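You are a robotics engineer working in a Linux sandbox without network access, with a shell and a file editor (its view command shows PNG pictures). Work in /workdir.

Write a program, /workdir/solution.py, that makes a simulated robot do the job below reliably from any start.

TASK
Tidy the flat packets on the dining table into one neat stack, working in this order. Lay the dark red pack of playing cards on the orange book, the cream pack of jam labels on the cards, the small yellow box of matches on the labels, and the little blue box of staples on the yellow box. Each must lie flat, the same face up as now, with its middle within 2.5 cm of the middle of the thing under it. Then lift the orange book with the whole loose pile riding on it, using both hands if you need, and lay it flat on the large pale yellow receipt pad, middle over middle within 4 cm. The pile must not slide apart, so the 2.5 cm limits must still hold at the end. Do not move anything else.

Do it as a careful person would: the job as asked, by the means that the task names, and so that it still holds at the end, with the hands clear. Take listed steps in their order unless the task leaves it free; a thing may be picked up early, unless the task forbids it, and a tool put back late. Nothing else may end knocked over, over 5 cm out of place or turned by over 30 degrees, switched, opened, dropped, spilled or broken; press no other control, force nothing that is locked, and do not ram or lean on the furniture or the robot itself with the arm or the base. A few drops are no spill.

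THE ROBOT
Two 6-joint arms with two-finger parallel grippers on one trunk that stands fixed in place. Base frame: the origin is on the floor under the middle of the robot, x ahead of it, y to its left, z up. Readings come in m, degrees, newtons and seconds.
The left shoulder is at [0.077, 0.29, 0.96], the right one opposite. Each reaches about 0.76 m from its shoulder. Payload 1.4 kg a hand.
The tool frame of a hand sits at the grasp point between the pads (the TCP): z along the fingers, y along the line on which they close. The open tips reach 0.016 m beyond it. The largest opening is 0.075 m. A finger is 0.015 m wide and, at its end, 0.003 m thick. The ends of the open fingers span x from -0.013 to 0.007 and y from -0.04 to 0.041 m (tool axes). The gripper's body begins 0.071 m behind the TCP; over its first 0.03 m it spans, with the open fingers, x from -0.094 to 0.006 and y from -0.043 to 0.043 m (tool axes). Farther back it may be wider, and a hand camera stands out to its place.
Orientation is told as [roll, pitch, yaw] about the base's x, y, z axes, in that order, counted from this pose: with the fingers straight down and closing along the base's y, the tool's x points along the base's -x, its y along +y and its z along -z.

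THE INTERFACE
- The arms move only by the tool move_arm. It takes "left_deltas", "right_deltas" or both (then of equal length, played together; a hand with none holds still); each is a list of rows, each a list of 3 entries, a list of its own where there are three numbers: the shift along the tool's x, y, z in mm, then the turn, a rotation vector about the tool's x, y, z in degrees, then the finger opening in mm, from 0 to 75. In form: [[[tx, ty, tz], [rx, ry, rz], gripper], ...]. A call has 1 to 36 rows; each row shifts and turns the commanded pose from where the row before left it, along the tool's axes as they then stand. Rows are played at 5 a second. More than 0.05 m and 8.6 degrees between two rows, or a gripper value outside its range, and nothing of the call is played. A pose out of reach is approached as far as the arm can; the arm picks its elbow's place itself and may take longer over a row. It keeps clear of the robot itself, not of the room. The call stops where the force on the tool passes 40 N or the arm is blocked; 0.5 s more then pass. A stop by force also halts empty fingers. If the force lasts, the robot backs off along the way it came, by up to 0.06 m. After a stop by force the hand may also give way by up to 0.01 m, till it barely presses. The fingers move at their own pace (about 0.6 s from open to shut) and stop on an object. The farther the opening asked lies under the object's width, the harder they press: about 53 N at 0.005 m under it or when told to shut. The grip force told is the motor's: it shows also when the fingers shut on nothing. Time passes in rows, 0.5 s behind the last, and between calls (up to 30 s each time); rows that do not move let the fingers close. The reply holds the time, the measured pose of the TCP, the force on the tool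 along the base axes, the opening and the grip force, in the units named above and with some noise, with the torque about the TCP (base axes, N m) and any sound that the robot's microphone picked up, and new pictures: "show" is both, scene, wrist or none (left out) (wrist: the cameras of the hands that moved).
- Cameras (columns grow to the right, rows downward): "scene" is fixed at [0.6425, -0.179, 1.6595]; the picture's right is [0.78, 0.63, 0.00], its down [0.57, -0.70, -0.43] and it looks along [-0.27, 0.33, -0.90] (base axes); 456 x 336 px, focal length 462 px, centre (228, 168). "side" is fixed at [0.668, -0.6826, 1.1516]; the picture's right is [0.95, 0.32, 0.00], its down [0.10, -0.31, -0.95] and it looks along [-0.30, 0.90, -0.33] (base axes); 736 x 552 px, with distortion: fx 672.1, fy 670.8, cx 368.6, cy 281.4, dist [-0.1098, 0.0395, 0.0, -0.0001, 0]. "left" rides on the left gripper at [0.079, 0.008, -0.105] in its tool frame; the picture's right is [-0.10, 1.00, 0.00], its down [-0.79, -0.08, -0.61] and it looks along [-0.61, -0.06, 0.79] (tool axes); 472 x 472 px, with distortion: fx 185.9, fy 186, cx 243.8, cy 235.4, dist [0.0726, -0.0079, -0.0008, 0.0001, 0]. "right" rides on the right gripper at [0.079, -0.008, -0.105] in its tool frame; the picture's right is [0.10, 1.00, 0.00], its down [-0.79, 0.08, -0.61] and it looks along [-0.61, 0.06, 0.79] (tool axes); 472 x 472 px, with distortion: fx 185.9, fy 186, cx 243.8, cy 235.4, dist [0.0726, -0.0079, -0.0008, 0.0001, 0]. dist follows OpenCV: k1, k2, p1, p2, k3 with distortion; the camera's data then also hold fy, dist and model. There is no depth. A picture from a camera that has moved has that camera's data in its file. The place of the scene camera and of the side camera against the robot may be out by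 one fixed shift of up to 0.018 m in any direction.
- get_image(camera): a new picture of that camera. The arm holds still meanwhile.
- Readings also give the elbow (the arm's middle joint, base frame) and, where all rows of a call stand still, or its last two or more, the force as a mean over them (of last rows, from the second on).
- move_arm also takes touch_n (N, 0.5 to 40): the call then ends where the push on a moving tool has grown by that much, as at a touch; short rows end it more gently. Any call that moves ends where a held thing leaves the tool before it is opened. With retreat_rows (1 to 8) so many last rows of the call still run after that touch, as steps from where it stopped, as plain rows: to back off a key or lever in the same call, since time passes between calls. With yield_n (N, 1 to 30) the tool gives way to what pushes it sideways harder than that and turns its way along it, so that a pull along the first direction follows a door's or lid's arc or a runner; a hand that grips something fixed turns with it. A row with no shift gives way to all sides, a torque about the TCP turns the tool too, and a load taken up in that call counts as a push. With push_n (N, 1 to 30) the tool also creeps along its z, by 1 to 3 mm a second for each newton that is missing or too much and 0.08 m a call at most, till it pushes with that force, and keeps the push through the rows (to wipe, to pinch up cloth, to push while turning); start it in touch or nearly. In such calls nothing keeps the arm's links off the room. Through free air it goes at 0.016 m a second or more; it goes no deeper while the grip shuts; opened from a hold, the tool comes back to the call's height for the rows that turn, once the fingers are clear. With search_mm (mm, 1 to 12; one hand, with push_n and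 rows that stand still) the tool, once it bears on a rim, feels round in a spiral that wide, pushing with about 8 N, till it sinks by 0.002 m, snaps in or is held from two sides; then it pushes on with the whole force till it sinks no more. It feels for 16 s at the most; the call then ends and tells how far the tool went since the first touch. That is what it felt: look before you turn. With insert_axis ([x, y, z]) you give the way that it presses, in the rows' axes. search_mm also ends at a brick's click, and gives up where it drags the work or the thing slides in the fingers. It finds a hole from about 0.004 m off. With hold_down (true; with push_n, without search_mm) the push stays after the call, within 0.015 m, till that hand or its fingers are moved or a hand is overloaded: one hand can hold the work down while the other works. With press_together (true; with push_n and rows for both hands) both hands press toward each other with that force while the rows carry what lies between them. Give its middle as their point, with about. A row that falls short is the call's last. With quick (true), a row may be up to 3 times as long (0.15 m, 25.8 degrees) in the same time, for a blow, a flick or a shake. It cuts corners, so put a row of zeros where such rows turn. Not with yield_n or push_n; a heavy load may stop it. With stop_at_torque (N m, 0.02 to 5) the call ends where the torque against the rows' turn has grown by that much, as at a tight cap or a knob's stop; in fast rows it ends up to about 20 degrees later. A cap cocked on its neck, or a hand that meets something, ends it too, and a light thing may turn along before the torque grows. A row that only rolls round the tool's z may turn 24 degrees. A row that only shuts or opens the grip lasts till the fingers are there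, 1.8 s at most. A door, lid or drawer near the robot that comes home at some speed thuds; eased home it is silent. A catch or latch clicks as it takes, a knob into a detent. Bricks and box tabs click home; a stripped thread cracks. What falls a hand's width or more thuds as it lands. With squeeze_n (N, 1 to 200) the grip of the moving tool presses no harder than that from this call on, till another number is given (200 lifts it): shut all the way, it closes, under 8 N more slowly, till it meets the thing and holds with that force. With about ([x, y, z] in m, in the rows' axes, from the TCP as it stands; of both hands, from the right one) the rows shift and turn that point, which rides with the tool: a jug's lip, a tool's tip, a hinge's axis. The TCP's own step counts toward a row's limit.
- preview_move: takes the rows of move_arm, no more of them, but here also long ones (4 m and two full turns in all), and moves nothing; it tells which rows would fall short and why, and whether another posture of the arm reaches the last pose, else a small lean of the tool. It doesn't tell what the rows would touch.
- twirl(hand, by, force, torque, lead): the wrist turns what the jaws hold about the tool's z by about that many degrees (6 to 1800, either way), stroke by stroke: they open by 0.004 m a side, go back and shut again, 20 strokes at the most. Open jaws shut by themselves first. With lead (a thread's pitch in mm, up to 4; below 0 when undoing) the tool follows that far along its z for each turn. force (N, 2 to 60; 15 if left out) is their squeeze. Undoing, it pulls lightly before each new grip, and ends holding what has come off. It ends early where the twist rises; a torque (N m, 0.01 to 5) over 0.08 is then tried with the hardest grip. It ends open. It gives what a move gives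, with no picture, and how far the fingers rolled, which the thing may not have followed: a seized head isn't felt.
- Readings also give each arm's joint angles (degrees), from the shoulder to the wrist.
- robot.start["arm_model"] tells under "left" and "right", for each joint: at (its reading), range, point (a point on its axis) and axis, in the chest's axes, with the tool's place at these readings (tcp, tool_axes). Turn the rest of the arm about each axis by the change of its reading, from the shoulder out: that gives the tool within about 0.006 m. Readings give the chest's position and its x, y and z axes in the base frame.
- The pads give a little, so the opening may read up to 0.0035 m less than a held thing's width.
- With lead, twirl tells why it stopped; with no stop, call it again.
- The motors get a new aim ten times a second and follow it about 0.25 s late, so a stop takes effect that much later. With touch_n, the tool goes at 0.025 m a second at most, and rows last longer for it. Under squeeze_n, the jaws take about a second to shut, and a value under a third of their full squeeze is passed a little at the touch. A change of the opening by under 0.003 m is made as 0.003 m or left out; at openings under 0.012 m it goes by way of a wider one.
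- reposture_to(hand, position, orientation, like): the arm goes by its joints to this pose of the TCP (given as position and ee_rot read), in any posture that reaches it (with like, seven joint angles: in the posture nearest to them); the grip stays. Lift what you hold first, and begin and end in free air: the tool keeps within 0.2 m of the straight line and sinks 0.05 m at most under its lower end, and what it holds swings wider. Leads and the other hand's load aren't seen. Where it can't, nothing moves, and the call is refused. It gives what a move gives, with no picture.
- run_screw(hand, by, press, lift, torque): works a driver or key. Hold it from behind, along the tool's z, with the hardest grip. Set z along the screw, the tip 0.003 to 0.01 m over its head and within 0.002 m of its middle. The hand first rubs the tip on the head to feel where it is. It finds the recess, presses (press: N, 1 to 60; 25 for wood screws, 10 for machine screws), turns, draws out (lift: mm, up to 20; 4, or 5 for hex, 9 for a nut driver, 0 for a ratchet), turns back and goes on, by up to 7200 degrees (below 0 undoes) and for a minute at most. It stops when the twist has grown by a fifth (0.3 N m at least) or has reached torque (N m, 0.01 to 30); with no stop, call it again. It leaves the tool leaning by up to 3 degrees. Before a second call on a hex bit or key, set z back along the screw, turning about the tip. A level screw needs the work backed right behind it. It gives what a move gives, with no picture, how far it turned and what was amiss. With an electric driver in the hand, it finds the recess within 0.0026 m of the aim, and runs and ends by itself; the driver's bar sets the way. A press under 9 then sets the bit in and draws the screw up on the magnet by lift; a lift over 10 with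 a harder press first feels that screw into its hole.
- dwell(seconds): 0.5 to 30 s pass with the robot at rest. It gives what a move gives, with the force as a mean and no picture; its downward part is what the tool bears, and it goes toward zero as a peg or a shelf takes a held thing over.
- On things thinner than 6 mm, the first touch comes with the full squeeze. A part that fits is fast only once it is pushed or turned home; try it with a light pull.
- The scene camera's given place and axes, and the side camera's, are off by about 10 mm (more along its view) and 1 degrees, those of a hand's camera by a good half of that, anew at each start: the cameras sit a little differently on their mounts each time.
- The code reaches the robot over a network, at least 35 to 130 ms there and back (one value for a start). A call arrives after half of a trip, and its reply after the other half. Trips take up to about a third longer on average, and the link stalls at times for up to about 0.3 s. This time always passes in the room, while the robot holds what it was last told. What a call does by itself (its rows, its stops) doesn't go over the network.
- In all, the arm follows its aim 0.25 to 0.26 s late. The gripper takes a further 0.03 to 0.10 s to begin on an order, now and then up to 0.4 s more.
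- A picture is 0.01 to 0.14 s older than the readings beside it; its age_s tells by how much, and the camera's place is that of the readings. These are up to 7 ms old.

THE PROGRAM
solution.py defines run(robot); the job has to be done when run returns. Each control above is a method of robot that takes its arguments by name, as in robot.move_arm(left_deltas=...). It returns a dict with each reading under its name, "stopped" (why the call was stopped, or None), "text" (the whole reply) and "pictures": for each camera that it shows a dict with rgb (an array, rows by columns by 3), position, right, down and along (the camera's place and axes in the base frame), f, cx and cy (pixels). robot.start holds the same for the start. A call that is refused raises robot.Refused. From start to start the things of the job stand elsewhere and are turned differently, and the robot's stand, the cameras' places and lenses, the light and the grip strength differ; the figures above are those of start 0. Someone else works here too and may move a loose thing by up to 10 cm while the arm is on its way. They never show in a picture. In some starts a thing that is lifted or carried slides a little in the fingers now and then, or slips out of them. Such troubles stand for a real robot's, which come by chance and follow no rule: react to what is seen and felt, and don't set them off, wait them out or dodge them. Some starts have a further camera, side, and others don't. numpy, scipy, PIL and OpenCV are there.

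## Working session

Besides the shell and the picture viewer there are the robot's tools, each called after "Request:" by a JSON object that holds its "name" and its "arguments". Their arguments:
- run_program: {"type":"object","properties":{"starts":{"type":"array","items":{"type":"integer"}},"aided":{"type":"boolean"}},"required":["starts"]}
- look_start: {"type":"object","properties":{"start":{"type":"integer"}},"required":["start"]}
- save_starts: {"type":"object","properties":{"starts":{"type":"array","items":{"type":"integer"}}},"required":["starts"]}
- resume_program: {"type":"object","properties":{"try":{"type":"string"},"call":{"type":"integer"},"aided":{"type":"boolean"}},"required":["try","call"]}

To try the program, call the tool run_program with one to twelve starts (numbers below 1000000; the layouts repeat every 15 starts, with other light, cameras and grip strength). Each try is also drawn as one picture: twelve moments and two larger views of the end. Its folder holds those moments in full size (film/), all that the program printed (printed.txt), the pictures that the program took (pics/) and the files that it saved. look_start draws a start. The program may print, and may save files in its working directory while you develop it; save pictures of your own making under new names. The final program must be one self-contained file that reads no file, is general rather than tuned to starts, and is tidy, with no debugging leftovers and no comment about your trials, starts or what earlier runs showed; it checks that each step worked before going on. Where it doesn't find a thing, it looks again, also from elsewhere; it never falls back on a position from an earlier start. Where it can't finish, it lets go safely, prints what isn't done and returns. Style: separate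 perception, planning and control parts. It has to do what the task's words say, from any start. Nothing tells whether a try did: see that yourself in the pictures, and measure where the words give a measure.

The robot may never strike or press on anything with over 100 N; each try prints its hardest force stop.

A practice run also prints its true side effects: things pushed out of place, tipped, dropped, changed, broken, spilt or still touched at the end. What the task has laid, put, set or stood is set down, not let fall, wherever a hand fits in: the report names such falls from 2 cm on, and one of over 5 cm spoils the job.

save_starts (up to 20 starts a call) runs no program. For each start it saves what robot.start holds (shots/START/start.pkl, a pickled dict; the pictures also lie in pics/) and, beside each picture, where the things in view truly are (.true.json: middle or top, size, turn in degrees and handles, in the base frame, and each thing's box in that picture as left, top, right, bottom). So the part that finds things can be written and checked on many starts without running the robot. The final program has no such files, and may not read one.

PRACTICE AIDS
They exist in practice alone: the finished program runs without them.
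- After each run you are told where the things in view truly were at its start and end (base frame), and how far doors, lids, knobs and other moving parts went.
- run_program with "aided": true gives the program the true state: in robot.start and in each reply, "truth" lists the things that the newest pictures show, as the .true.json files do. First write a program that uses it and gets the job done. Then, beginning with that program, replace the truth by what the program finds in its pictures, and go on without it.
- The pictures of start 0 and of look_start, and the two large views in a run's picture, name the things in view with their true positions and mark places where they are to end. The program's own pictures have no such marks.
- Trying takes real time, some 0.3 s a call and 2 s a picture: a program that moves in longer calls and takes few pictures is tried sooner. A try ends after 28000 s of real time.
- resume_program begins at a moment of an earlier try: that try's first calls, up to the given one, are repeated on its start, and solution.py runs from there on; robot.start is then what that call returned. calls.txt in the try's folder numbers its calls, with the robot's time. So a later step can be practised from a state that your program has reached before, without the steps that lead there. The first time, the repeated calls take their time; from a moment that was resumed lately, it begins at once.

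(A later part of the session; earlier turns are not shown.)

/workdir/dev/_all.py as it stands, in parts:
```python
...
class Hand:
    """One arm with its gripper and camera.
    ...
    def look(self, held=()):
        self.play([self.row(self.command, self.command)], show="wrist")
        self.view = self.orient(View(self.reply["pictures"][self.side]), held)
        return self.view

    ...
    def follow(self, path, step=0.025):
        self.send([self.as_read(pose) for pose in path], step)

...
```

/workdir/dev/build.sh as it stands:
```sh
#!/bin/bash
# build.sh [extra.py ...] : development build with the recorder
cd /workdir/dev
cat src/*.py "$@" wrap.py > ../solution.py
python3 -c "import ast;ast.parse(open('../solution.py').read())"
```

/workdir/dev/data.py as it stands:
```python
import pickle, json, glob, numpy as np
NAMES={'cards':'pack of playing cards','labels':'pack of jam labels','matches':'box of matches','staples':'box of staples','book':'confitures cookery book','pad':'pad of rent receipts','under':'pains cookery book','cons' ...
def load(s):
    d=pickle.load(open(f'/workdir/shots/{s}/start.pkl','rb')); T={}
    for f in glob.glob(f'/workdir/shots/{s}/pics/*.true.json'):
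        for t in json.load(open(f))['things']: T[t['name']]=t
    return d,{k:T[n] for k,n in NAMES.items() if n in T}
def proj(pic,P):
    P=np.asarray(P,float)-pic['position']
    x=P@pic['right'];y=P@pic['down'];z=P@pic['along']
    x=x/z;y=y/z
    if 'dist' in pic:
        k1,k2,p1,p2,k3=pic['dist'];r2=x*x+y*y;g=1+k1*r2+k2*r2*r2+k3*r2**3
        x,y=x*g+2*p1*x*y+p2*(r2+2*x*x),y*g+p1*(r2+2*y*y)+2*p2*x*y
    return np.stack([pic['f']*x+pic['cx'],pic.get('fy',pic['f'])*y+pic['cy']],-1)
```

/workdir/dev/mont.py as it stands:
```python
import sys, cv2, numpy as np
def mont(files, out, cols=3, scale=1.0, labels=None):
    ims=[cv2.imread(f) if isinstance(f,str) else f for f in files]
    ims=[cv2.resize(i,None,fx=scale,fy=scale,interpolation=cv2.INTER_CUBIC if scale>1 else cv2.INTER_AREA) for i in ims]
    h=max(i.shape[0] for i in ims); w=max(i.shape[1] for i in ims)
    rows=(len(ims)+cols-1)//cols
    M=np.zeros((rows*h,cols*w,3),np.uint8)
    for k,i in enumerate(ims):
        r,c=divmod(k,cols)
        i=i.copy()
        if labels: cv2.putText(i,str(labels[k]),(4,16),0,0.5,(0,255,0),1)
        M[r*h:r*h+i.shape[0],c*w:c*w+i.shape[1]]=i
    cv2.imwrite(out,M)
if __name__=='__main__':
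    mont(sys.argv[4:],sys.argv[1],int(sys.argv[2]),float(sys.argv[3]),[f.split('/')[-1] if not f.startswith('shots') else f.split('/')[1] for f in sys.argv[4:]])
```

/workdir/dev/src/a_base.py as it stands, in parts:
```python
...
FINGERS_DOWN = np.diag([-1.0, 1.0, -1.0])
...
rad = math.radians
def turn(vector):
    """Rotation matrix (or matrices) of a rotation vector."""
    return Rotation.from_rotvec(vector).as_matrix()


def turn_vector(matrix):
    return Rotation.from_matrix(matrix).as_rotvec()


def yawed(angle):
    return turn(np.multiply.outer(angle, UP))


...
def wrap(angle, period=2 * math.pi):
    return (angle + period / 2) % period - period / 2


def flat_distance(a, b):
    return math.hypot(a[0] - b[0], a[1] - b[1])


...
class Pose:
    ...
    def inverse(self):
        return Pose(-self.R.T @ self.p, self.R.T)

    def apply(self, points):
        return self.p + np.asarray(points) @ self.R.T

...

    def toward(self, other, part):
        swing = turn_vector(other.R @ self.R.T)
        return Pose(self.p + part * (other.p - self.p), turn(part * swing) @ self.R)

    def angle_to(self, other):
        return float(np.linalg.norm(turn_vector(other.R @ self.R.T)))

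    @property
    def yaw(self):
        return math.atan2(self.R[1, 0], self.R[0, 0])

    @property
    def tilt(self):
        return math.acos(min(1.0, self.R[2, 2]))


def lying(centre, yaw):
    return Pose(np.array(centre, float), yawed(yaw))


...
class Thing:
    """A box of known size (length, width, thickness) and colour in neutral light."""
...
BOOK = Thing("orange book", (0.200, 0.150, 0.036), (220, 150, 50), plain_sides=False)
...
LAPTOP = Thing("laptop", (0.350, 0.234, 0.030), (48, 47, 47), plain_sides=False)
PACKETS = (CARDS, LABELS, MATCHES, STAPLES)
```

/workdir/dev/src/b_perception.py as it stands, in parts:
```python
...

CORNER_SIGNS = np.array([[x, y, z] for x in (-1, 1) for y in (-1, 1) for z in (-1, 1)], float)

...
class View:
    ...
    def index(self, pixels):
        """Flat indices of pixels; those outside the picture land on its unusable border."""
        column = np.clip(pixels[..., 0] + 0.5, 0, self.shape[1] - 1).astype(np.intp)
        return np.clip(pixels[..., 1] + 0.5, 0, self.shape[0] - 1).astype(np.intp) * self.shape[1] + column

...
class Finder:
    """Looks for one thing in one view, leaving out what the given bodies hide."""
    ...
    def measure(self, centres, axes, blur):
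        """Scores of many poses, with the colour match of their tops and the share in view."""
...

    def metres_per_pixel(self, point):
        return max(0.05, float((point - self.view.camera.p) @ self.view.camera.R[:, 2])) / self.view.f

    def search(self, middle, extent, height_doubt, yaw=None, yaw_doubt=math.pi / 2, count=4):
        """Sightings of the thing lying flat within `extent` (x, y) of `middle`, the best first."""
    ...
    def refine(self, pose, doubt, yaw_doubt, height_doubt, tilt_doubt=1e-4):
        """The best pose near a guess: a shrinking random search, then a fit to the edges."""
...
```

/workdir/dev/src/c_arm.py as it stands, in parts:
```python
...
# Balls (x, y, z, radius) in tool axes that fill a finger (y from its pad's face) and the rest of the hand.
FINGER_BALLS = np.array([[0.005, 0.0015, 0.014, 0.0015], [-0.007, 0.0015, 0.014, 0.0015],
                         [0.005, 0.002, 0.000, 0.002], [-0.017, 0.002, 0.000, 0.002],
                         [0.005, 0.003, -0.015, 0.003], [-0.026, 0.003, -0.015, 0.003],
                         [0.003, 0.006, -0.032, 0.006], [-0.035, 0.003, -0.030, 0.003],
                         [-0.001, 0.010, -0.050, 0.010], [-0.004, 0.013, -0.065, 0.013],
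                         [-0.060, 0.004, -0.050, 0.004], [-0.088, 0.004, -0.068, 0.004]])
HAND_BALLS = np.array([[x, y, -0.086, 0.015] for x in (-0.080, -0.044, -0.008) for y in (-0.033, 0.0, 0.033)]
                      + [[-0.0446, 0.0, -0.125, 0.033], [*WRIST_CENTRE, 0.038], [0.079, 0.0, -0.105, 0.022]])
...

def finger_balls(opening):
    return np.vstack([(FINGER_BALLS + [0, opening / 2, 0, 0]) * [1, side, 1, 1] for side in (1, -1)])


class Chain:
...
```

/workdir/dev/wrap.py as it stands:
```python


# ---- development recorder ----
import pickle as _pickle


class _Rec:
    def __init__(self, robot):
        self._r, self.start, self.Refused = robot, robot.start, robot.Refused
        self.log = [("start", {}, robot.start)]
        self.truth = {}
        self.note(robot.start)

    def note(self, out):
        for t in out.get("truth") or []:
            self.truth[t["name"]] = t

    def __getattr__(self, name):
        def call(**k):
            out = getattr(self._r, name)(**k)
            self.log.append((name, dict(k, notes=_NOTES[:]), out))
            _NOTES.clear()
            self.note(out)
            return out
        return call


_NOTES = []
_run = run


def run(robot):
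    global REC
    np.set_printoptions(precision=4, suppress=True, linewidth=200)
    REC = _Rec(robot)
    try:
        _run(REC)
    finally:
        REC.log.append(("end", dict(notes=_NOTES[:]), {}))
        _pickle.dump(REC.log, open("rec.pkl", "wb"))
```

View /workdir/dev/m.png

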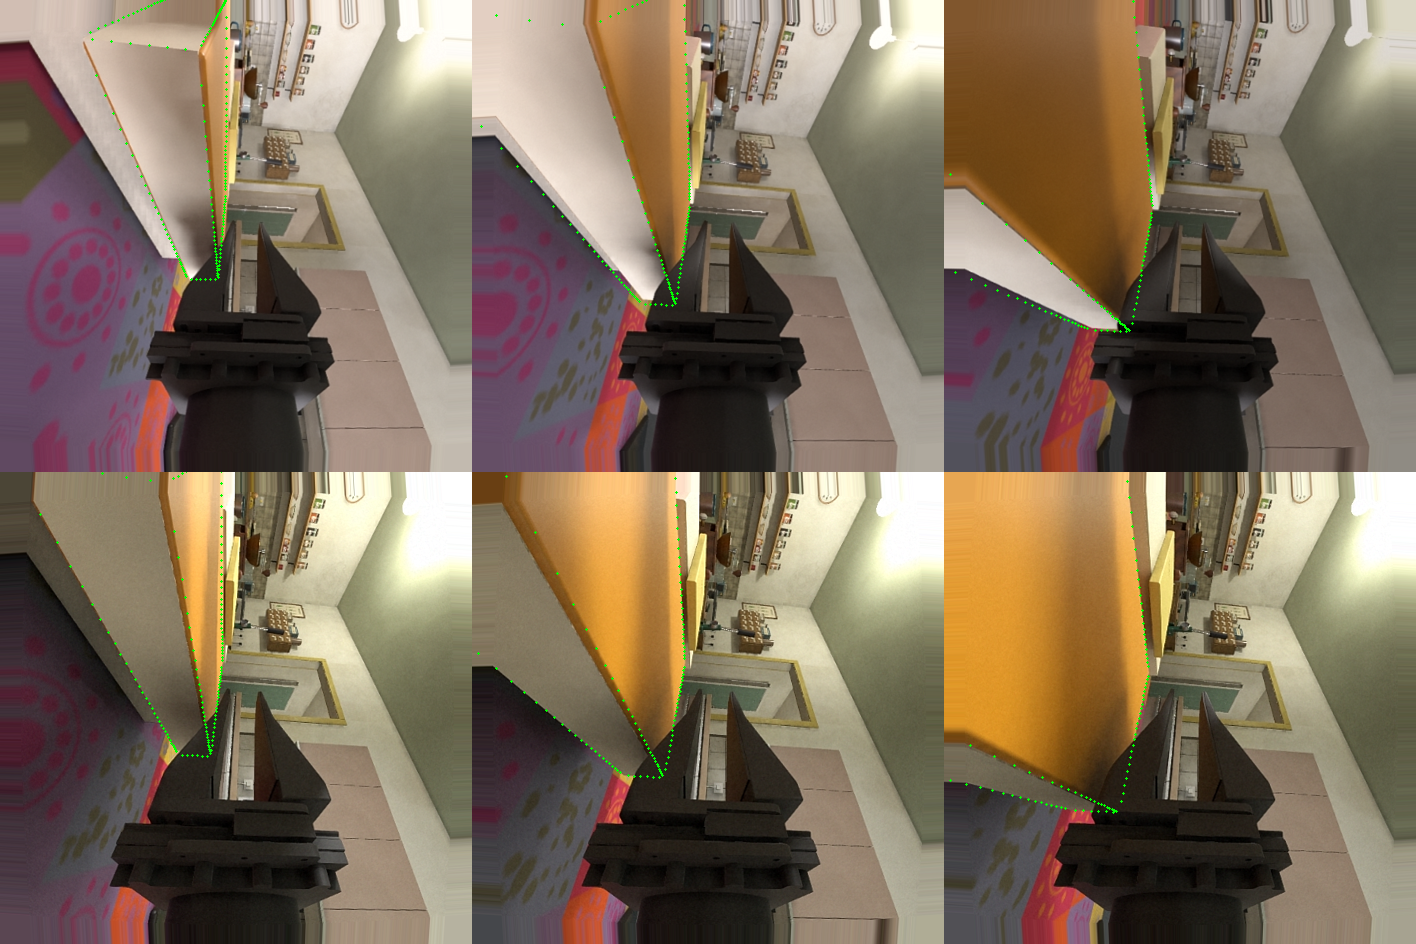

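```bash
cd /workdir/dev; python3 - <<'E'
s=open('src/c_arm.py').read()
a=s.index('FINGER_BALLS = '); b=s.index('HAND_BALLS = ')
s=s[:a]+'''FINGER_BALLS = np.array([[x, r, z, r] for z, r, ends in (
    (0.014, 0.0015, (0.005, -0.010)), (0.005, 0.0025, (0.004, -0.013)), (-0.004, 0.0035, (0.003, -0.017)),
    (-0.013, 0.0050, (0.002, -0.021)), (-0.025, 0.0075, (0.000, -0.026)), (-0.040, 0.0105, (-0.003, -0.036)),
    (-0.060, 0.0130, (-0.005, -0.040, -0.075))) for x in ends])
'''+s[b:]
s=s.replace('''def finger_balls(opening):
    return np.vstack([(FINGER_BALLS + [0, opening / 2, 0, 0]) * [1, side, 1, 1] for side in (1, -1)])
''','''def finger_balls(opening):
    """The balls of the finger on the tool's +y side, then those of the other."""
    return np.vstack([(FINGER_BALLS + [0, opening / 2, 0, 0]) * [1, side, 1, 1] for side in (1, -1)])
''')
open('src/c_arm.py','w').write(s)

s=open('src/a_base.py').read()
s=s.replace('''    @property
    def half(self):
        return np.array(self.size) / 2
''','''    @property
    def half(self):
        return np.array(self.size) / 2

    @property
    def thickness(self):
        return self.size[2]
''')
s=s.replace('''PACKETS = (''','''LOWER_BOOK = Thing("book under the orange one", (0.200, 0.150, 0.040), (140, 100, 60), plain_sides=False)
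CREAM_BOOK = Thing("book under the pad", (0.220, 0.150, 0.040), (222, 214, 188), plain_sides=False)
PACKETS = (''')
open('src/a_base.py','w').write(s)
E
cat > src/b_scene.py <<'E'


class Scene:
    """Where the things are believed to lie. Their heights follow from what they lie on."""

    def __init__(self):
        self.poses = {}

    def top(self, thing):
        return self.poses[thing].p[2] + thing.half[2]

    def corners(self, thing):
        return self.poses[thing].apply(CORNER_SIGNS * thing.half)

    def is_over(self, point, thing, margin=0.0):
        return bool((abs(self.poses[thing].inverse().apply(point))[:2] < thing.half[:2] + margin).all())

    def higher_than(self, level, without):
        return [t for t, pose in self.poses.items() if t is not without and pose.p[2] - t.half[2] > level - 0.004]

    def riders(self, thing):
        return [t for t in self.higher_than(self.top(thing), thing)
                if t in PACKETS and self.is_over(self.poses[t].p, thing, 0.01)]

    def move(self, thing, pose):
        """Put a thing elsewhere, with the packets that lie on it."""
        motion = pose * self.poses[thing].inverse()
        for rider in self.riders(thing):
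            self.poses[rider] = motion * self.poses[rider]
        self.poses[thing] = pose

    def finder(self, view, thing, height):
        covers = [self.corners(t) for t in self.higher_than(height + thing.half[2], thing)]
        return Finder(view, thing, view.bodies + covers)

    def is_free(self, thing, pose):
        """Whether the thing could lie there without sinking into a book."""
        return not any(self.is_over(pose.p, t, 0.5 * thing.half[1]) and self.top(t) > pose.p[2] + 0.008
                       for t in self.poses if thing in PACKETS and t not in PACKETS and t is not BOOK)

    def candidates(self, views, thing, middle, extent, height_doubt):
        """Places where the views agree on the thing, as (merit, pose), the best first."""
        finders = [self.finder(view, thing, middle[2]) for view in views]
        found = [s for finder in finders for s in finder.search(middle, extent, height_doubt, count=3)]
        tried, ranked = [], []
        for guess in sorted(found, key=lambda s: -s.quality):
            pose = guess.pose
            if len(tried) == 5 or not self.is_free(thing, pose) or any(alike(thing, pose, p) for p in tried):
                continue
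            tried.append(pose)
            sightings = [f.refine(pose, 0.007, rad(2), 0.005) if f.share_seen(pose) > 0.35 else None for f in finders]
            weights = np.array([s.seen ** 2 / f.metres_per_pixel(pose.p) if s else 0.0 for s, f in zip(sightings, finders)])
            if weights.any():
                qualities = np.array([s.quality if s else 0.0 for s in sightings])
                shares = weights * np.maximum(qualities, 0.01) ** 4
                centre = sum(w * s.pose.p for w, s in zip(shares, sightings) if s) / shares.sum()
                merit = weights @ qualities / (weights.sum() + 0.1 * weights.max())
                ranked.append((float(merit), lying(centre, sightings[shares.argmax()].pose.yaw)))
        return sorted(ranked, key=lambda item: -item[0])

    def track(self, view, thing, reach=0.12):
        """The thing near where it was last seen or, failing that, within `reach` of there."""
        known = self.poses[thing]
        finder = self.finder(view, thing, known.p[2])
        best = finder.refine(known, 0.007, rad(3), 0.004)
        if reach and best.quality < SURE:
            others = [s for s in finder.search(known.p, (reach, reach), 0.004) if self.is_free(thing, s.pose)]
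            best = max([best] + others, key=lambda s: s.quality - flat_distance(s.pose.p, known.p))
        best.pose = lying(best.pose.p, known.yaw + wrap(best.pose.yaw - known.yaw, math.pi))
        return best


def alike(thing, a, b):
    return flat_distance(a.p, b.p) < 0.35 * thing.size[1] and abs(wrap(a.yaw - b.yaw, math.pi)) < rad(12)
E
python3 - <<'E'
s=open('/workdir/dev/src/b_perception.py').read()
s=s.replace('''    def metres_per_pixel(self''','''    def share_seen(self, pose):
        return float(self.measure(pose.p[None], pose.R[None], 1.0)[2][0])

    def metres_per_pixel(self''')
s=s.replace('''CORNER_SIGNS = ''','''SURE, PLAUSIBLE = 1.6, 1.1  # qualities of a sighting
CORNER_SIGNS = ''',1)
open('/workdir/dev/src/b_perception.py','w').write(s)
E
cat > x4.py <<'E'


def leaning(position, heading, lean):
    return Pose(np.array(position, float), yawed(heading) @ turn([0, -lean, 0]) @ FINGERS_DOWN)


def run(robot):
    hands = {s: Hand(robot, s) for s in ("left", "right")}
    for side, sign in (("left", 1), ("right", -1)):
        h = hands[side]
        print(side, h.mount_support, (h.given_mount.inverse() * h.mount).p, np.degrees(turn_vector(h.twist)))
        h.follow([leaning([0.27, sign * 0.30, 1.02], 0, 0), leaning([0.22, sign * 0.47, 1.02], sign * rad(20), 0)])
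    robot.get_image(camera="scene")
    for side, sign, poses in (("left", 1, [([0.38, 0.30, 0.96], 0, 5), ([0.38, 0.10, 0.96], 0, 5), ([0.42, 0.12, 1.02], 0, 35)]),
                              ("right", -1, [([0.38, -0.02, 0.96], 0, 5), ([0.40, -0.22, 0.96], 0, 5), ([0.40, -0.15, 1.02], 0, 35)])):
        h = hands[side]
        for p, head, lean in poses:
            h.follow([leaning(p, rad(head), rad(lean))])
            h.look()
            print(side, h.pose.p, np.degrees(turn_vector(h.twist)))
        h.follow([leaning([0.22, sign * 0.47, 1.02], sign * rad(20), 0)])
E
./build.sh x4.py
```

```text
(no output)
```

Request:
{"name": "run_program", "arguments": {"starts": [0,5,8,11,13,32,51,54,55,2,27,44], "aided": true}}

```text
start 0: the program ran to its end; ended at 36 s after 17 calls; force stops 0; side effects: none; picture: runs/007_start0/film.png
truly, at the start (base frame, m): pack of playing cards middle [0.426, 0.174, 0.758], turned 180.0 degrees; confitures cookery book middle [0.57, -0.04, 0.808], turned 90.0 degrees; pack of jam labels middle [0.386, -0.152, 0.754], turned -128.0 degrees; box of matches middle [0.387, 0.074, 0.76], turned -95.0 degrees; box of staples middle [0.406, -0.01, 0.757], turned -61.0 degrees; pad of rent receipts middle [0.64, 0.18, 0.829], turned 180.0 degrees; pains cookery book middle [0.57, -0.01, 0.77], turned 90.0 degrees; conserves cookery book middle [0.64, 0.18, 0.803], turned 92.0 degrees; red display book cover middle [0.63, 0.206, 0.782], turned to -0.0 degrees (shut 0.0, open 170.0); red display book middle [0.63, 0.198, 0.765], turned -90.0 degrees; black lead middle [0.578, -0.328, 0.752]
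truly, at the end (base frame, m): pack of playing cards middle [0.426, 0.174, 0.758], turned 180.0 degrees; confitures cookery book middle [0.57, -0.04, 0.808], turned 90.0 degrees; pack of jam labels middle [0.386, -0.152, 0.754], turned -128.0 degrees; box of matches middle [0.387, 0.074, 0.76], turned -95.0 degrees; box of staples middle [0.406, -0.01, 0.757], turned -61.0 degrees; pad of rent receipts middle [0.64, 0.18, 0.829], turned 180.0 degrees
truly, parts that move: red display book cover turns from 0 (shut) to 170 (open) degrees: -0 at the start, -0 to -0 on the way, -0 at the end; torch button slides from 0 (shut) to 2 (open) mm: -0 at the start, -0 to -0 on the way, -0 at the end; torch crank turns from 0 (shut) to 360 (open) degrees: 0 at the start, 0 to 0 on the way, 0 at the end; laptop lid turns from 0 (shut) to 130 (open) degrees: -0 at the start, -0 to -0 on the way, -0 at the end
left 0.8588099901449769 [ 0.0003  0.0008 -0.0002] [ 0.9766 -1.7043  1.52  ]
right 0.8507103641065651 [-0.0015 -0.0022 -0.01  ] [ 0.8352  0.2641 -3.332 ]
left [0.376  0.301  0.9607] [ 0.7462 -2.341   1.5602]
left [0.3777 0.1015 0.9616] [ 1.3063 -1.7924  1.4826]
left [0.4201 0.1208 1.0188] [ 1.3684 -1.8267  1.2063]
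right [ 0.3804 -0.0215  0.9637] [ 1.1949  0.2945 -3.3094]
right [ 0.4003 -0.2205  0.9553] [ 0.6635  0.9104 -3.4894]
right [ 0.3995 -0.1502  1.0172] [ 0.7829  0.5424 -3.6251]

start 5: the program ran to its end; ended at 36 s after 17 calls; force stops 0; side effects: none; picture: runs/007_start5/film.png
truly, at the start (base frame, m): pack of playing cards middle [0.414, 0.261, 0.758], turned -180.0 degrees; confitures cookery book middle [0.57, -0.04, 0.808], turned 90.0 degrees; pack of jam labels middle [0.392, -0.081, 0.754], turned -90.0 degrees; box of matches middle [0.397, 0.112, 0.76], turned 42.0 degrees; box of staples middle [0.382, 0.018, 0.757], turned 51.0 degrees; pad of rent receipts middle [0.64, 0.18, 0.829], turned 180.0 degrees; pains cookery book middle [0.57, -0.01, 0.77], turned 90.0 degrees; conserves cookery book middle [0.64, 0.18, 0.803], turned 92.0 degrees; red display book cover middle [0.63, 0.206, 0.782], turned to -0.0 degrees (shut 0.0, open 170.0); red display book middle [0.63, 0.198, 0.765], turned -90.0 degrees; black lead middle [0.578, -0.328, 0.752]; torch button middle [0.649, 0.41, 0.77], slid to -0.0 (shut 0.0, open 0.002)
truly, at the end (base frame, m): pack of playing cards middle [0.414, 0.261, 0.758], turned -180.0 degrees; confitures cookery book middle [0.57, -0.04, 0.808], turned 90.0 degrees; pack of jam labels middle [0.392, -0.081, 0.754], turned -90.0 degrees; box of matches middle [0.397, 0.112, 0.76], turned 42.0 degrees; box of staples middle [0.382, 0.018, 0.757], turned 51.0 degrees; pad of rent receipts middle [0.64, 0.18, 0.829], turned 180.0 degrees
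truly, parts that move: red display book cover turns from 0 (shut) to 170 (open) degrees: -0 at the start, -0 to -0 on the way, -0 at the end; torch button slides from 0 (shut) to 2 (open) mm: -0 at the start, -0 to -0 on the way, -0 at the end; torch crank turns from 0 (shut) to 360 (open) degrees: 0 at the start, 0 to 0 on the way, 0 at the end; laptop lid turns from 0 (shut) to 130 (open) degrees: -0 at the start, -0 to -0 on the way, -0 at the end
left 0.8464723298348071 [ 0.0015 -0.003  -0.0077] [ 2.158  -4.5501 -2.6104]
right 0.8509710129959931 [ 0.001  -0.0042 -0.0059] [-0.9944 -1.8512 -0.1113]
left [0.3759 0.2998 0.9626] [ 0.8368 -4.9157 -2.915 ]
left [0.3793 0.1031 0.9606] [ 3.0251 -3.968  -2.4654]
left [0.4214 0.1186 1.0181] [ 2.5233 -3.8728 -4.2029]
right [ 0.3808 -0.0212  0.9635] [-0.9241 -1.9591  0.0341]
right [ 0.4024 -0.2196  0.9561] [-0.7946 -2.1583 -0.19  ]
right [ 0.4014 -0.1496  1.0177] [-0.8513 -1.855   0.1154]

start 8: the program ran to its end; ended at 34 s after 17 calls; force stops 0; side effects: none; picture: runs/007_start8/film.png
truly, at the start (base frame, m): pack of playing cards middle [0.425, 0.257, 0.758], turned 180.0 degrees; confitures cookery book middle [0.57, -0.14, 0.808], turned 90.0 degrees; pack of jam labels middle [0.389, -0.272, 0.754], turned 3.0 degrees; box of matches middle [0.393, 0.012, 0.76], turned 175.0 degrees; box of staples middle [0.384, -0.186, 0.757], turned 82.0 degrees; pad of rent receipts middle [0.64, 0.08, 0.829], turned 180.0 degrees; pains cookery book middle [0.57, -0.11, 0.77], turned 90.0 degrees
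truly, at the end (base frame, m): pack of playing cards middle [0.425, 0.257, 0.758], turned 180.0 degrees; confitures cookery book middle [0.57, -0.14, 0.808], turned 90.0 degrees; pack of jam labels middle [0.389, -0.272, 0.754], turned 3.0 degrees; box of matches middle [0.393, 0.012, 0.76], turned 175.0 degrees; box of staples middle [0.384, -0.186, 0.757], turned 82.0 degrees; pad of rent receipts middle [0.64, 0.08, 0.829], turned 180.0 degrees; torch button middle [0.649, 0.31, 0.77], slid to -0.0 (shut 0.0, open 0.002); black lead middle [0.578, -0.428, 0.752]; teaspoon middle [0.64, 0.508, 0.754], turned -100.0 degrees
truly, parts that move: red display book cover turns from 0 (shut) to 170 (open) degrees: -0 at the start, -0 to -0 on the way, -0 at the end; torch button slides from 0 (shut) to 2 (open) mm: -0 at the start, -0 to -0 on the way, -0 at the end; laptop lid turns from 0 (shut) to 130 (open) degrees: -0 at the start, -0 to -0 on the way, -0 at the end
left 0.8653521411902677 [ 0.0027 -0.0012  0.0089] [-1.541 -5.267  1.425]
right 0.7471823014386794 [ 0.0023 -0.002  -0.0046] [ 2.1001  0.7992 -0.4952]
left [0.3603 0.0994 0.9605] [ 1.0677 -5.2841  1.4335]
left [ 0.3126 -0.0338  0.9586] [ 2.3648 -4.1992  1.3947]
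left [ 0.3581 -0.0298  1.0118] [ 1.666  -4.518   0.4873]
right [ 0.3799 -0.0203  0.9642] [ 2.2066  0.5439 -0.7281]
right [ 0.4008 -0.22    0.9573] [ 1.6597  1.5507 -0.4699]
right [ 0.4007 -0.1496  1.0181] [ 2.0732  1.3405 -0.981 ]

start 11: the program ran to its end; ended at 36 s after 17 calls; force stops 0; side effects: none; picture: runs/007_start11/film.png
truly, at the start (base frame, m): pack of playing cards middle [0.437, 0.327, 0.758], turned 180.0 degrees; confitures cookery book middle [0.57, -0.09, 0.808], turned 90.0 degrees; pack of jam labels middle [0.487, -0.243, 0.754], turned 85.0 degrees; box of matches middle [0.365, 0.141, 0.76], turned 140.0 degrees; box of staples middle [0.401, -0.009, 0.757], turned 68.0 degrees; pad of rent receipts middle [0.64, 0.13, 0.829], turned 180.0 degrees; pains cookery book middle [0.57, -0.06, 0.77], turned 90.0 degrees; black lead middle [0.578, -0.378, 0.752]; conserves cookery book middle [0.64, 0.13, 0.803], turned 92.0 degrees
truly, at the end (base frame, m): pack of playing cards middle [0.437, 0.327, 0.758], turned 180.0 degrees; confitures cookery book middle [0.57, -0.09, 0.808], turned 90.0 degrees; pack of jam labels middle [0.487, -0.243, 0.754], turned 85.0 degrees; box of matches middle [0.365, 0.141, 0.76], turned 140.0 degrees; box of staples middle [0.401, -0.009, 0.757], turned 68.0 degrees; pad of rent receipts middle [0.64, 0.13, 0.829], turned 180.0 degrees
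truly, parts that move: torch button slides from 0 (shut) to 2 (open) mm: -0 at the start, -0 to -0 on the way, -0 at the end; red display book cover turns from 0 (shut) to 170 (open) degrees: -0 at the start, -0 to -0 on the way, -0 at the end; torch crank turns from 0 (shut) to 360 (open) degrees: 0 at the start, 0 to 0 on the way, 0 at the end; laptop lid turns from 0 (shut) to 130 (open) degrees: -0 at the start, -0 to -0 on the way, -0 at the end
left 0.8590102445628349 [-0.0048  0.0015  0.0016] [-0.6389  0.2669 -3.3518]
right 0.871178215703088 [0.0042 0.0027 0.0044] [ 1.7141 -0.184   0.5353]
left [0.3767 0.2994 0.9618] [-1.7603 -0.6953 -3.4215]
left [0.3775 0.098  0.9619] [-1.5796 -1.5188 -3.3297]
left [0.4198 0.1196 1.0181] [-1.4726 -1.7438 -3.3146]
right [ 0.3806 -0.02    0.9631] [1.3981 0.2116 0.4364]
right [ 0.4017 -0.2205  0.9578] [0.9943 0.2683 0.4118]
right [ 0.4007 -0.1489  1.0169] [0.9076 0.6938 0.0227]

start 13: the program ran to its end; ended at 38 s after 17 calls; force stops 0; side effects: none; picture: runs/007_start13/film.png
truly, at the start (base frame, m): pack of playing cards middle [0.427, 0.222, 0.758], turned 180.0 degrees; confitures cookery book middle [0.57, -0.14, 0.808], turned 90.0 degrees; pack of jam labels middle [0.425, -0.243, 0.754], turned -9.0 degrees; box of matches middle [0.394, 0.016, 0.76], turned 152.0 degrees; box of staples middle [0.345, -0.206, 0.757], turned 96.0 degrees; pad of rent receipts middle [0.64, 0.08, 0.829], turned 180.0 degrees; pains cookery book middle [0.57, -0.11, 0.77], turned 90.0 degrees; conserves cookery book middle [0.64, 0.08, 0.803], turned 92.0 degrees; red display book cover middle [0.63, 0.106, 0.782], turned to -0.0 degrees (shut 0.0, open 170.0); red display book middle [0.63,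 0.098, 0.765], turned -90.0 degrees; black lead middle [0.578, -0.428, 0.752]
truly, at the end (base frame, m): pack of playing cards middle [0.427, 0.222, 0.758], turned 180.0 degrees; confitures cookery book middle [0.57, -0.14, 0.808], turned 90.0 degrees; pack of jam labels middle [0.425, -0.243, 0.754], turned -9.0 degrees; box of matches middle [0.394, 0.016, 0.76], turned 152.0 degrees; box of staples middle [0.345, -0.206, 0.757], turned 96.0 degrees; pad of rent receipts middle [0.64, 0.08, 0.829], turned 180.0 degrees; black lead middle [0.578, -0.428, 0.752]
truly, parts that move: red display book cover turns from 0 (shut) to 170 (open) degrees: -0 at the start, -0 to -0 on the way, -0 at the end; torch crank turns from 0 (shut) to 360 (open) degrees: 0 at the start, 0 to 0 on the way, 0 at the end; torch button slides from 0 (shut) to 2 (open) mm: -0 at the start, -0 to -0 on the way, -0 at the end; laptop lid turns from 0 (shut) to 130 (open) degrees: -0 at the start, -0 to -0 on the way, -0 at the end
left 0.8695964799126287 [ 0.0022 -0.0085  0.0086] [ 0.243  -3.3477 -0.3699]
right 0.8599207235721107 [-0.0032  0.0024  0.0014] [ 0.4527  0.3791 -2.5409]
left [0.3781 0.301  0.9597] [-1.3337 -2.7357 -0.5097]
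left [0.3792 0.1011 0.9623] [-0.2861 -3.0596 -0.4719]
left [0.4216 0.12   1.0186] [-0.4397 -2.9883 -0.9263]
right [ 0.3811 -0.0212  0.9643] [ 0.7174  0.4143 -2.677 ]
right [ 0.401  -0.2206  0.9568] [ 0.3808  1.5071 -2.7993]
right [ 0.3997 -0.1501  1.0175] [ 0.1733  0.8116 -3.0637]

start 32: the program ran to its end; ended at 37 s after 17 calls; force stops 0; side effects: none; picture: runs/007_start32/film.png
truly, at the start (base frame, m): pack of playing cards middle [0.379, 0.371, 0.758], turned 180.0 degrees; confitures cookery book middle [0.57, -0.04, 0.808], turned 90.0 degrees; pack of jam labels middle [0.423, -0.199, 0.754], turned 51.0 degrees; box of matches middle [0.416, 0.105, 0.76], turned 172.0 degrees; box of staples middle [0.4, 0.006, 0.757], turned -36.0 degrees; pad of rent receipts middle [0.64, 0.18, 0.829], turned 180.0 degrees; pains cookery book middle [0.57, -0.01, 0.77], turned 90.0 degrees; conserves cookery book middle [0.64, 0.18, 0.803], turned 92.0 degrees; red display book cover middle [0.63, 0.206, 0.782], turned to -0.0 degrees (shut 0.0, open 170.0); red display book middle [0.63, 0.198, 0.765], turned -90.0 degrees; black lead middle [0.578, -0.328, 0.752]; torch button middle [0.649, 0.41, 0.77], slid to -0.0 (shut 0.0, open 0.002)
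truly, at the end (base frame, m): pack of playing cards middle [0.379, 0.371, 0.758], turned 180.0 degrees; confitures cookery book middle [0.57, -0.04, 0.808], turned 90.0 degrees; pack of jam labels middle [0.423, -0.199, 0.754], turned 51.0 degrees; box of matches middle [0.416, 0.105, 0.76], turned 172.0 degrees; box of staples middle [0.4, 0.006, 0.757], turned -36.0 degrees; pad of rent receipts middle [0.64, 0.18, 0.829], turned 180.0 degrees
truly, parts that move: red display book cover turns from 0 (shut) to 170 (open) degrees: -0 at the start, -0 to -0 on the way, -0 at the end; torch button slides from 0 (shut) to 2 (open) mm: -0 at the start, -0 to -0 on the way, -0 at the end; torch crank turns from 0 (shut) to 360 (open) degrees: 0 at the start, 0 to 0 on the way, 0 at the end; laptop lid turns from 0 (shut) to 130 (open) degrees: -0 at the start, -0 to -0 on the way, -0 at the end
left 0.7938250362428695 [-0.0003 -0.002  -0.0014] [-0.1559 -1.8961  0.7542]
right 0.8320409575636547 [-0.0008 -0.0024  0.0119] [-3.0624 -3.5225 -3.0644]
left [0.3772 0.2996 0.9625] [-0.6464 -1.7524  0.6498]
left [0.3792 0.0995 0.9621] [ 0.2014 -2.0388  0.7782]
left [0.42   0.1206 1.0182] [-0.1859 -1.9515  0.5796]
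right [ 0.3723 -0.0384  0.9659] [-2.9345 -3.2271 -2.5719]
right [ 0.3918 -0.2366  0.9588] [-1.884  -3.7825 -2.8996]
right [ 0.3937 -0.1672  1.0221] [-2.407  -3.2789 -2.2728]

start 51: the program ran to its end; ended at 36 s after 17 calls; force stops 0; side effects: none; picture: runs/007_start51/film.png
truly, at the start (base frame, m): pack of playing cards middle [0.353, 0.319, 0.758], turned 180.0 degrees; confitures cookery book middle [0.57, -0.09, 0.808], turned 90.0 degrees; pack of jam labels middle [0.411, -0.17, 0.754], turned -113.0 degrees; box of matches middle [0.378, 0.021, 0.76], turned 24.0 degrees; box of staples middle [0.403, -0.061, 0.757], turned 25.0 degrees; pad of rent receipts middle [0.64, 0.13, 0.829], turned 180.0 degrees; pains cookery book middle [0.57, -0.06, 0.77], turned 90.0 degrees; black lead middle [0.578, -0.378, 0.752]
truly, at the end (base frame, m): pack of playing cards middle [0.353, 0.319, 0.758], turned 180.0 degrees; confitures cookery book middle [0.57, -0.09, 0.808], turned 90.0 degrees; pack of jam labels middle [0.411, -0.17, 0.754], turned -113.0 degrees; box of matches middle [0.378, 0.021, 0.76], turned 24.0 degrees; box of staples middle [0.403, -0.061, 0.757], turned 25.0 degrees; pad of rent receipts middle [0.64, 0.13, 0.829], turned 180.0 degrees
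truly, parts that move: torch button slides from 0 (shut) to 2 (open) mm: -0 at the start, -0 to -0 on the way, -0 at the end; red display book cover turns from 0 (shut) to 170 (open) degrees: -0 at the start, -0 to -0 on the way, -0 at the end; torch crank turns from 0 (shut) to 360 (open) degrees: 0 at the start, 0 to 0 on the way, 0 at the end; laptop lid turns from 0 (shut) to 130 (open) degrees: -0 at the start, -0 to -0 on the way, -0 at the end
left 0.8823490152761874 [ 0.0051 -0.0016  0.02  ] [-0.643   1.0261 -3.1068]
right 0.8179386484286324 [-0.0017 -0.0039  0.0005] [-0.9196 -0.7334 -2.6702]
left [0.3771 0.3001 0.9611] [-1.3024  0.9546 -3.274 ]
left [0.3776 0.0997 0.9616] [-1.8782  0.1498 -3.0824]
left [0.4211 0.1197 1.0181] [-1.8666  0.3459 -2.7374]
right [ 0.38   -0.02    0.9628] [-0.9156 -0.518  -2.6338]
right [ 0.4003 -0.2203  0.9565] [-0.5494 -0.3229 -2.5768]
right [ 0.4005 -0.1499  1.0173] [-0.7318 -0.1555 -2.8435]

start 54: the program ran to its end; ended at 36 s after 17 calls; force stops 0; side effects: none; picture: runs/007_start54/film.png
truly, at the start (base frame, m): pack of playing cards middle [0.367, 0.277, 0.758], turned 180.0 degrees; confitures cookery book middle [0.57, -0.09, 0.808], turned 90.0 degrees; pack of jam labels middle [0.419, -0.213, 0.754], turned 0.0 degrees; box of matches middle [0.409, 0.084, 0.76], turned -69.0 degrees; box of staples middle [0.422, -0.014, 0.757], turned 80.0 degrees; pad of rent receipts middle [0.64, 0.13, 0.829], turned 180.0 degrees; pains cookery book middle [0.57, -0.06, 0.77], turned 90.0 degrees; black lead middle [0.578, -0.378, 0.752]; teaspoon middle [0.64, 0.558, 0.754], turned -100.0 degrees; torch button middle [0.649, 0.36, 0.77], slid to -0.0 (shut 0.0, open 0.002)
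truly, at the end (base frame, m): pack of playing cards middle [0.367, 0.277, 0.758], turned 180.0 degrees; confitures cookery book middle [0.57, -0.09, 0.808], turned 90.0 degrees; pack of jam labels middle [0.419, -0.213, 0.754], turned 0.0 degrees; box of matches middle [0.409, 0.084, 0.76], turned -69.0 degrees; box of staples middle [0.422, -0.014, 0.757], turned 80.0 degrees; pad of rent receipts middle [0.64, 0.13, 0.829], turned 180.0 degrees
truly, parts that move: torch button slides from 0 (shut) to 2 (open) mm: -0 at the start, -0 to -0 on the way, -0 at the end; red display book cover turns from 0 (shut) to 170 (open) degrees: -0 at the start, -0 to -0 on the way, -0 at the end; torch crank turns from 0 (shut) to 360 (open) degrees: 0 at the start, 0 to 0 on the way, 0 at the end; laptop lid turns from 0 (shut) to 130 (open) degrees: -0 at the start, -0 to -0 on the way, -0 at the end
left 0.8785182479564477 [ 0.0032  0.0041 -0.003 ] [ 1.0897 -0.25   -0.9246]
right 0.8333888324117736 [ 0.0018 -0.0025 -0.0129] [-1.3056 -3.2293 -0.2293]
left [0.3748 0.3015 0.9598] [ 0.2836  0.7716 -1.0663]
left [0.3796 0.1003 0.9619] [-0.9104  0.7228 -1.0924]
left [0.4217 0.1193 1.0173] [-1.0333  0.8399 -0.4697]
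right [ 0.3796 -0.0197  0.9606] [-1.8386 -3.1159 -0.0702]
right [ 0.4006 -0.2189  0.9574] [-0.1149 -3.5289 -0.1434]
right [ 0.4002 -0.149   1.017 ] [-1.0151 -2.9338  0.3254]

start 55: the program ran to its end; ended at 38 s after 17 calls; force stops 0; side effects: none; picture: runs/007_start55/film.png
truly, at the start (base frame, m): pack of playing cards middle [0.422, 0.309, 0.758], turned 180.0 degrees; confitures cookery book middle [0.57, -0.09, 0.808], turned 90.0 degrees; pack of jam labels middle [0.476, -0.243, 0.754], turned 8.0 degrees; box of matches middle [0.353, 0.148, 0.76], turned -93.0 degrees; box of staples middle [0.417, -0.073, 0.757], turned 67.0 degrees; pad of rent receipts middle [0.64, 0.13, 0.829], turned 180.0 degrees; pains cookery book middle [0.57, -0.06, 0.77], turned 90.0 degrees; black lead middle [0.578, -0.378, 0.752]; conserves cookery book middle [0.64, 0.13, 0.803], turned 92.0 degrees
truly, at the end (base frame, m): pack of playing cards middle [0.422, 0.309, 0.758], turned 180.0 degrees; confitures cookery book middle [0.57, -0.09, 0.808], turned 90.0 degrees; pack of jam labels middle [0.476, -0.243, 0.754], turned 8.0 degrees; box of matches middle [0.353, 0.148, 0.76], turned -93.0 degrees; box of staples middle [0.417, -0.073, 0.757], turned 67.0 degrees; pad of rent receipts middle [0.64, 0.13, 0.829], turned 180.0 degrees
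truly, parts that move: torch button slides from 0 (shut) to 2 (open) mm: -0 at the start, -0 to -0 on the way, -0 at the end; red display book cover turns from 0 (shut) to 170 (open) degrees: -0 at the start, -0 to -0 on the way, -0 at the end; torch crank turns from 0 (shut) to 360 (open) degrees: 0 at the start, 0 to 0 on the way, 0 at the end; laptop lid turns from 0 (shut) to 130 (open) degrees: -0 at the start, -0 to -0 on the way, -0 at the end
left 0.8787736438002929 [ 0.0023  0.0004 -0.0117] [ 2.4325  1.2874 -0.9991]
right 0.8801092398915553 [-0.0007  0.0015 -0.0124] [3.3438 1.4292 0.7298]
left [0.376  0.3007 0.9619] [ 0.906   2.5905 -0.9847]
left [0.379  0.1003 0.9618] [-0.7486  2.6137 -0.7758]
left [0.4195 0.1204 1.017 ] [-1.0128  2.6649 -0.1429]
right [ 0.3803 -0.0198  0.9635] [3.3533 1.2007 0.72  ]
right [ 0.3981 -0.2201  0.9582] [1.725  2.6663 0.7755]
right [ 0.3988 -0.1488  1.0188] [ 2.621   2.6307 -0.1994]

start 2: the program ran to its end; ended at 36 s after 17 calls; force stops 0; side effects: none; picture: runs/007_start2/film.png
truly, at the start (base frame, m): pack of playing cards middle [0.379, 0.371, 0.758], turned 180.0 degrees; confitures cookery book middle [0.57, -0.04, 0.808], turned 90.0 degrees; pack of jam labels middle [0.423, -0.199, 0.754], turned 51.0 degrees; box of matches middle [0.416, 0.105, 0.76], turned 172.0 degrees; box of staples middle [0.4, 0.006, 0.757], turned -36.0 degrees; pad of rent receipts middle [0.64, 0.18, 0.829], turned 180.0 degrees; pains cookery book middle [0.57, -0.01, 0.77], turned 90.0 degrees; black lead middle [0.578, -0.328, 0.752]
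truly, at the end (base frame, m): pack of playing cards middle [0.379, 0.371, 0.758], turned 180.0 degrees; confitures cookery book middle [0.57, -0.04, 0.808], turned 90.0 degrees; pack of jam labels middle [0.423, -0.199, 0.754], turned 51.0 degrees; box of matches middle [0.416, 0.105, 0.76], turned 172.0 degrees; box of staples middle [0.4, 0.006, 0.757], turned -36.0 degrees; pad of rent receipts middle [0.64, 0.18, 0.829], turned 180.0 degrees
truly, parts that move: red display book cover turns from 0 (shut) to 170 (open) degrees: -0 at the start, -0 to -0 on the way, -0 at the end; torch button slides from 0 (shut) to 2 (open) mm: -0 at the start, -0 to -0 on the way, -0 at the end; torch crank turns from 0 (shut) to 360 (open) degrees: 0 at the start, 0 to 0 on the way, 0 at the end; laptop lid turns from 0 (shut) to 130 (open) degrees: -0 at the start, -0 to -0 on the way, -0 at the end
left 0.8589238874413225 [-0.0012 -0.0064 -0.007 ] [-0.9294 -1.8632  0.6707]
right 0.8885432089889186 [-0.0021  0.0016  0.0033] [-2.8294 -3.6501 -3.2604]
left [0.3776 0.3011 0.9609] [-0.5622 -1.8203  0.5363]
left [0.3776 0.0996 0.9634] [-0.2327 -2.0043  0.6201]
left [0.4203 0.1194 1.0192] [-0.3357 -2.0717  0.4153]
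right [ 0.3732 -0.0314  0.9642] [-3.0888 -3.0787 -3.0022]
right [ 0.3918 -0.2309  0.9572] [-1.6168 -3.7376 -3.2187]
right [ 0.3926 -0.1615  1.0184] [-2.2229 -3.4796 -2.3785]

start 27: the program ran to its end; ended at 37 s after 17 calls; force stops 0; side effects: none; picture: runs/007_start27/film.png
truly, at the start (base frame, m): pack of playing cards middle [0.352, 0.196, 0.758], turned 180.0 degrees; confitures cookery book middle [0.57, -0.09, 0.808], turned 90.0 degrees; pack of jam labels middle [0.445, -0.228, 0.754], turned -120.0 degrees; box of matches middle [0.358, -0.022, 0.76], turned 93.0 degrees; box of staples middle [0.421, -0.038, 0.757], turned 91.0 degrees; pad of rent receipts middle [0.64, 0.13, 0.829], turned 180.0 degrees; pains cookery book middle [0.57, -0.06, 0.77], turned 90.0 degrees; black lead middle [0.578, -0.378, 0.752]; conserves cookery book middle [0.64, 0.13, 0.803], turned 92.0 degrees; red display book cover middle [0.63, 0.156, 0.782], turned to -0.0 degrees (shut 0.0, open 170.0); red display book middle [0.63, 0.148, 0.765], turned -90.0 degrees
truly, at the end (base frame, m): pack of playing cards middle [0.352, 0.196, 0.758], turned 180.0 degrees; confitures cookery book middle [0.57, -0.09, 0.808], turned 90.0 degrees; pack of jam labels middle [0.445, -0.228, 0.754], turned -120.0 degrees; box of matches middle [0.358, -0.022, 0.76], turned 93.0 degrees; box of staples middle [0.421, -0.038, 0.757], turned 91.0 degrees; pad of rent receipts middle [0.64, 0.13, 0.829], turned 180.0 degrees
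truly, parts that move: red display book cover turns from 0 (shut) to 170 (open) degrees: -0 at the start, -0 to -0 on the way, -0 at the end; torch button slides from 0 (shut) to 2 (open) mm: -0 at the start, -0 to -0 on the way, -0 at the end; torch crank turns from 0 (shut) to 360 (open) degrees: 0 at the start, 0 to 0 on the way, 0 at the end; laptop lid turns from 0 (shut) to 130 (open) degrees: -0 at the start, -0 to -0 on the way, -0 at the end
left 0.7652454109682651 [-0.001   0.0047 -0.0056] [-2.5619  2.6315  1.6201]
right 0.8068357156170676 [0.0008 0.0051 0.0044] [ 1.166  -0.4542  0.3381]
left [0.3755 0.2999 0.9619] [-0.4104  3.4295  1.274 ]
left [0.3817 0.101  0.9609] [-2.4673  2.8615  1.9386]
left [0.4203 0.1197 1.0162] [-2.1766  3.0068  3.3019]
right [ 0.3809 -0.0222  0.9632] [ 1.2886 -0.8052  0.3132]
right [ 0.4031 -0.2206  0.9606] [ 1.5708 -0.2907  0.1312]
right [ 0.4009 -0.1492  1.0208] [ 1.2471 -0.0422  0.1024]

start 44: the program ran to its end; ended at 37 s after 17 calls; force stops 0; side effects: none; picture: runs/007_start44/film.png
truly, at the start (base frame, m): pack of playing cards middle [0.415, 0.237, 0.758], turned 180.0 degrees; confitures cookery book middle [0.57, -0.14, 0.808], turned 90.0 degrees; pack of jam labels middle [0.363, -0.293, 0.754], turned 95.0 degrees; box of matches middle [0.407, 0.028, 0.76], turned 169.0 degrees; box of staples middle [0.367, -0.146, 0.757], turned 99.0 degrees; pad of rent receipts middle [0.64, 0.08, 0.829], turned 180.0 degrees; pains cookery book middle [0.57, -0.11, 0.77], turned 90.0 degrees; conserves cookery book middle [0.64, 0.08, 0.803], turned 92.0 degrees; black lead middle [0.578, -0.428, 0.752]; red display book cover middle [0.63, 0.106, 0.782], turned to -0.0 degrees (shut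 0.0, open 170.0); red display book middle [0.63, 0.098, 0.765], turned -90.0 degrees
truly, at the end (base frame, m): pack of playing cards middle [0.415, 0.237, 0.758], turned 180.0 degrees; confitures cookery book middle [0.57, -0.14, 0.808], turned 90.0 degrees; pack of jam labels middle [0.363, -0.293, 0.754], turned 95.0 degrees; box of matches middle [0.407, 0.028, 0.76], turned 169.0 degrees; box of staples middle [0.367, -0.146, 0.757], turned 99.0 degrees; pad of rent receipts middle [0.64, 0.08, 0.829], turned 180.0 degrees; black lead middle [0.578, -0.428, 0.752]
truly, parts that move: red display book cover turns from 0 (shut) to 170 (open) degrees: -0 at the start, -0 to -0 on the way, -0 at the end; torch button slides from 0 (shut) to 2 (open) mm: -0 at the start, -0 to -0 on the way, -0 at the end; torch crank turns from 0 (shut) to 360 (open) degrees: 0 at the start, 0 to 0 on the way, 0 at the end; laptop lid turns from 0 (shut) to 130 (open) degrees: -0 at the start, -0 to -0 on the way, -0 at the end
left 0.8718782697992101 [-0.0059  0.005   0.0061] [-2.2748  1.2798 -1.371 ]
right 0.8868416150992489 [ 0.008   0.003  -0.0018] [ 0.5682 -0.7049  1.6386]
left [0.378  0.2995 0.9602] [ 0.7237  1.5931 -1.7148]
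left [0.3803 0.1    0.963 ] [-1.3238  1.7433 -1.1873]
left [0.4209 0.1187 1.018 ] [-1.1913  1.4952 -0.0597]
right [ 0.3798 -0.0209  0.9617] [ 0.2678 -0.8564  1.4515]
right [ 0.4007 -0.2202  0.9556] [0.6891 0.0654 1.4976]
right [ 0.3999 -0.15    1.0177] [ 0.2461 -0.5823  1.4909]
```

```bash
cd /workdir/dev; python3 - <<'E'
from lib import *
import pickle
for s,idx in ((8,(1,2,4)),(2,(1,2,3))):
    rec=pickle.load(open(f'../runs/007_start{s}/rec.pkl','rb'))
    print(s,rec[0][2]['left_position'],rec[0][2]['right_position'],rec[0][2]['left_joint angles'])
    for i in idx:
        n,k,o=rec[i]; print(i,n,[ (a,len(b)) for a,b in k.items() if 'deltas' in a], list(o.keys())[-4:], o.get('left_position'),o.get('right_position'),o.get('left_joint angles'),o.get('right_joint angles'),o['stopped'])
        print('   ',[l for l in o['text'].split('\n') if not l.startswith(('left_','right_','chest','time'))])
E
```

```text
8 [0.2809, 0.438, 1.0248] [0.294, -0.157, 1.0076] [-27.2, 6.2, 0.0, 87.9, 85.6, 90.7, -27.1]
1 move_arm [('left_deltas', 14)] ['chest position', 'chest axes', 'truth', 'pictures'] [0.2726, 0.3136, 1.0178] [0.2941, -0.1571, 1.0076] [-3.7, 1.1, 0.0, 95.8, 87.5, 89.3, -2.7] [26.9, 8.8, 0.0, 88.8, 82.0, 89.6, 27.0] None
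    ['left hand out of reach, approached as far as the arm can: row 6 (row 6: joint 4 at its end (1 is at the shoulder); short by 0.012 m and 1.0 degrees)', "left joints allow a turn about the tool's z of: [50.0, -60.0]"]
2 move_arm [('right_deltas', 14)] ['chest position', 'chest axes', 'truth', 'pictures'] [0.2726, 0.3136, 1.0177] [0.218, -0.4682, 1.0191] [-3.7, 1.1, 0.0, 95.9, 87.5, 89.3, -2.7] [-44.1, 0.4, 0.0, 95.2, 84.6, 87.8, -23.5] None
    ["right joints allow a turn about the tool's z of: [150.0, -100.0]"]
4 move_arm [('left_deltas', 10)] ['chest position', 'chest axes', 'truth', 'pictures'] [0.3604, 0.0995, 0.9604] [0.2181, -0.4685, 1.0191] [31.5, 29.5, 0.0, 71.8, 78.3, 88.5, 12.7] [-44.1, 0.4, 0.0, 95.1, 84.6, 87.8, -23.4] None
    ["left joints allow a turn about the tool's z of: [130.0, -100.0]"]
2 [0.245, 0.4893, 0.9656] [0.3073, -0.1275, 0.9667] [-39.3, 5.2, 0.0, 102.5, 72.0, 90.7, -39.0]
1 move_arm [('left_deltas', 16)] ['chest position', 'chest axes', 'truth', 'pictures'] [0.2186, 0.4661, 1.0207] [0.3074, -0.1275, 0.9666] [-42.4, 2.2, 0.0, 93.5, 86.7, 89.8, -21.6] [30.9, 15.2, 0.0, 90.4, 75.0, 90.5, 30.6] None
    ["left joints allow a turn about the tool's z of: [100.0, -150.0]"]
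2 move_arm [('right_deltas', 16)] ['chest position', 'chest axes', 'truth', 'pictures'] [0.2188, 0.4663, 1.0208] [0.2206, -0.4688, 1.0181] [-42.4, 2.2, 0.0, 93.4, 86.6, 89.8, -21.6] [-40.6, 3.4, 0.0, 93.2, 86.3, 93.8, -17.0] None
    ["right joints allow a turn about the tool's z of: [140.0, -100.0]"]
3 get_image [] ['text', 'taken', 'truth', 'pictures'] None None None None None
    ['taken']
```

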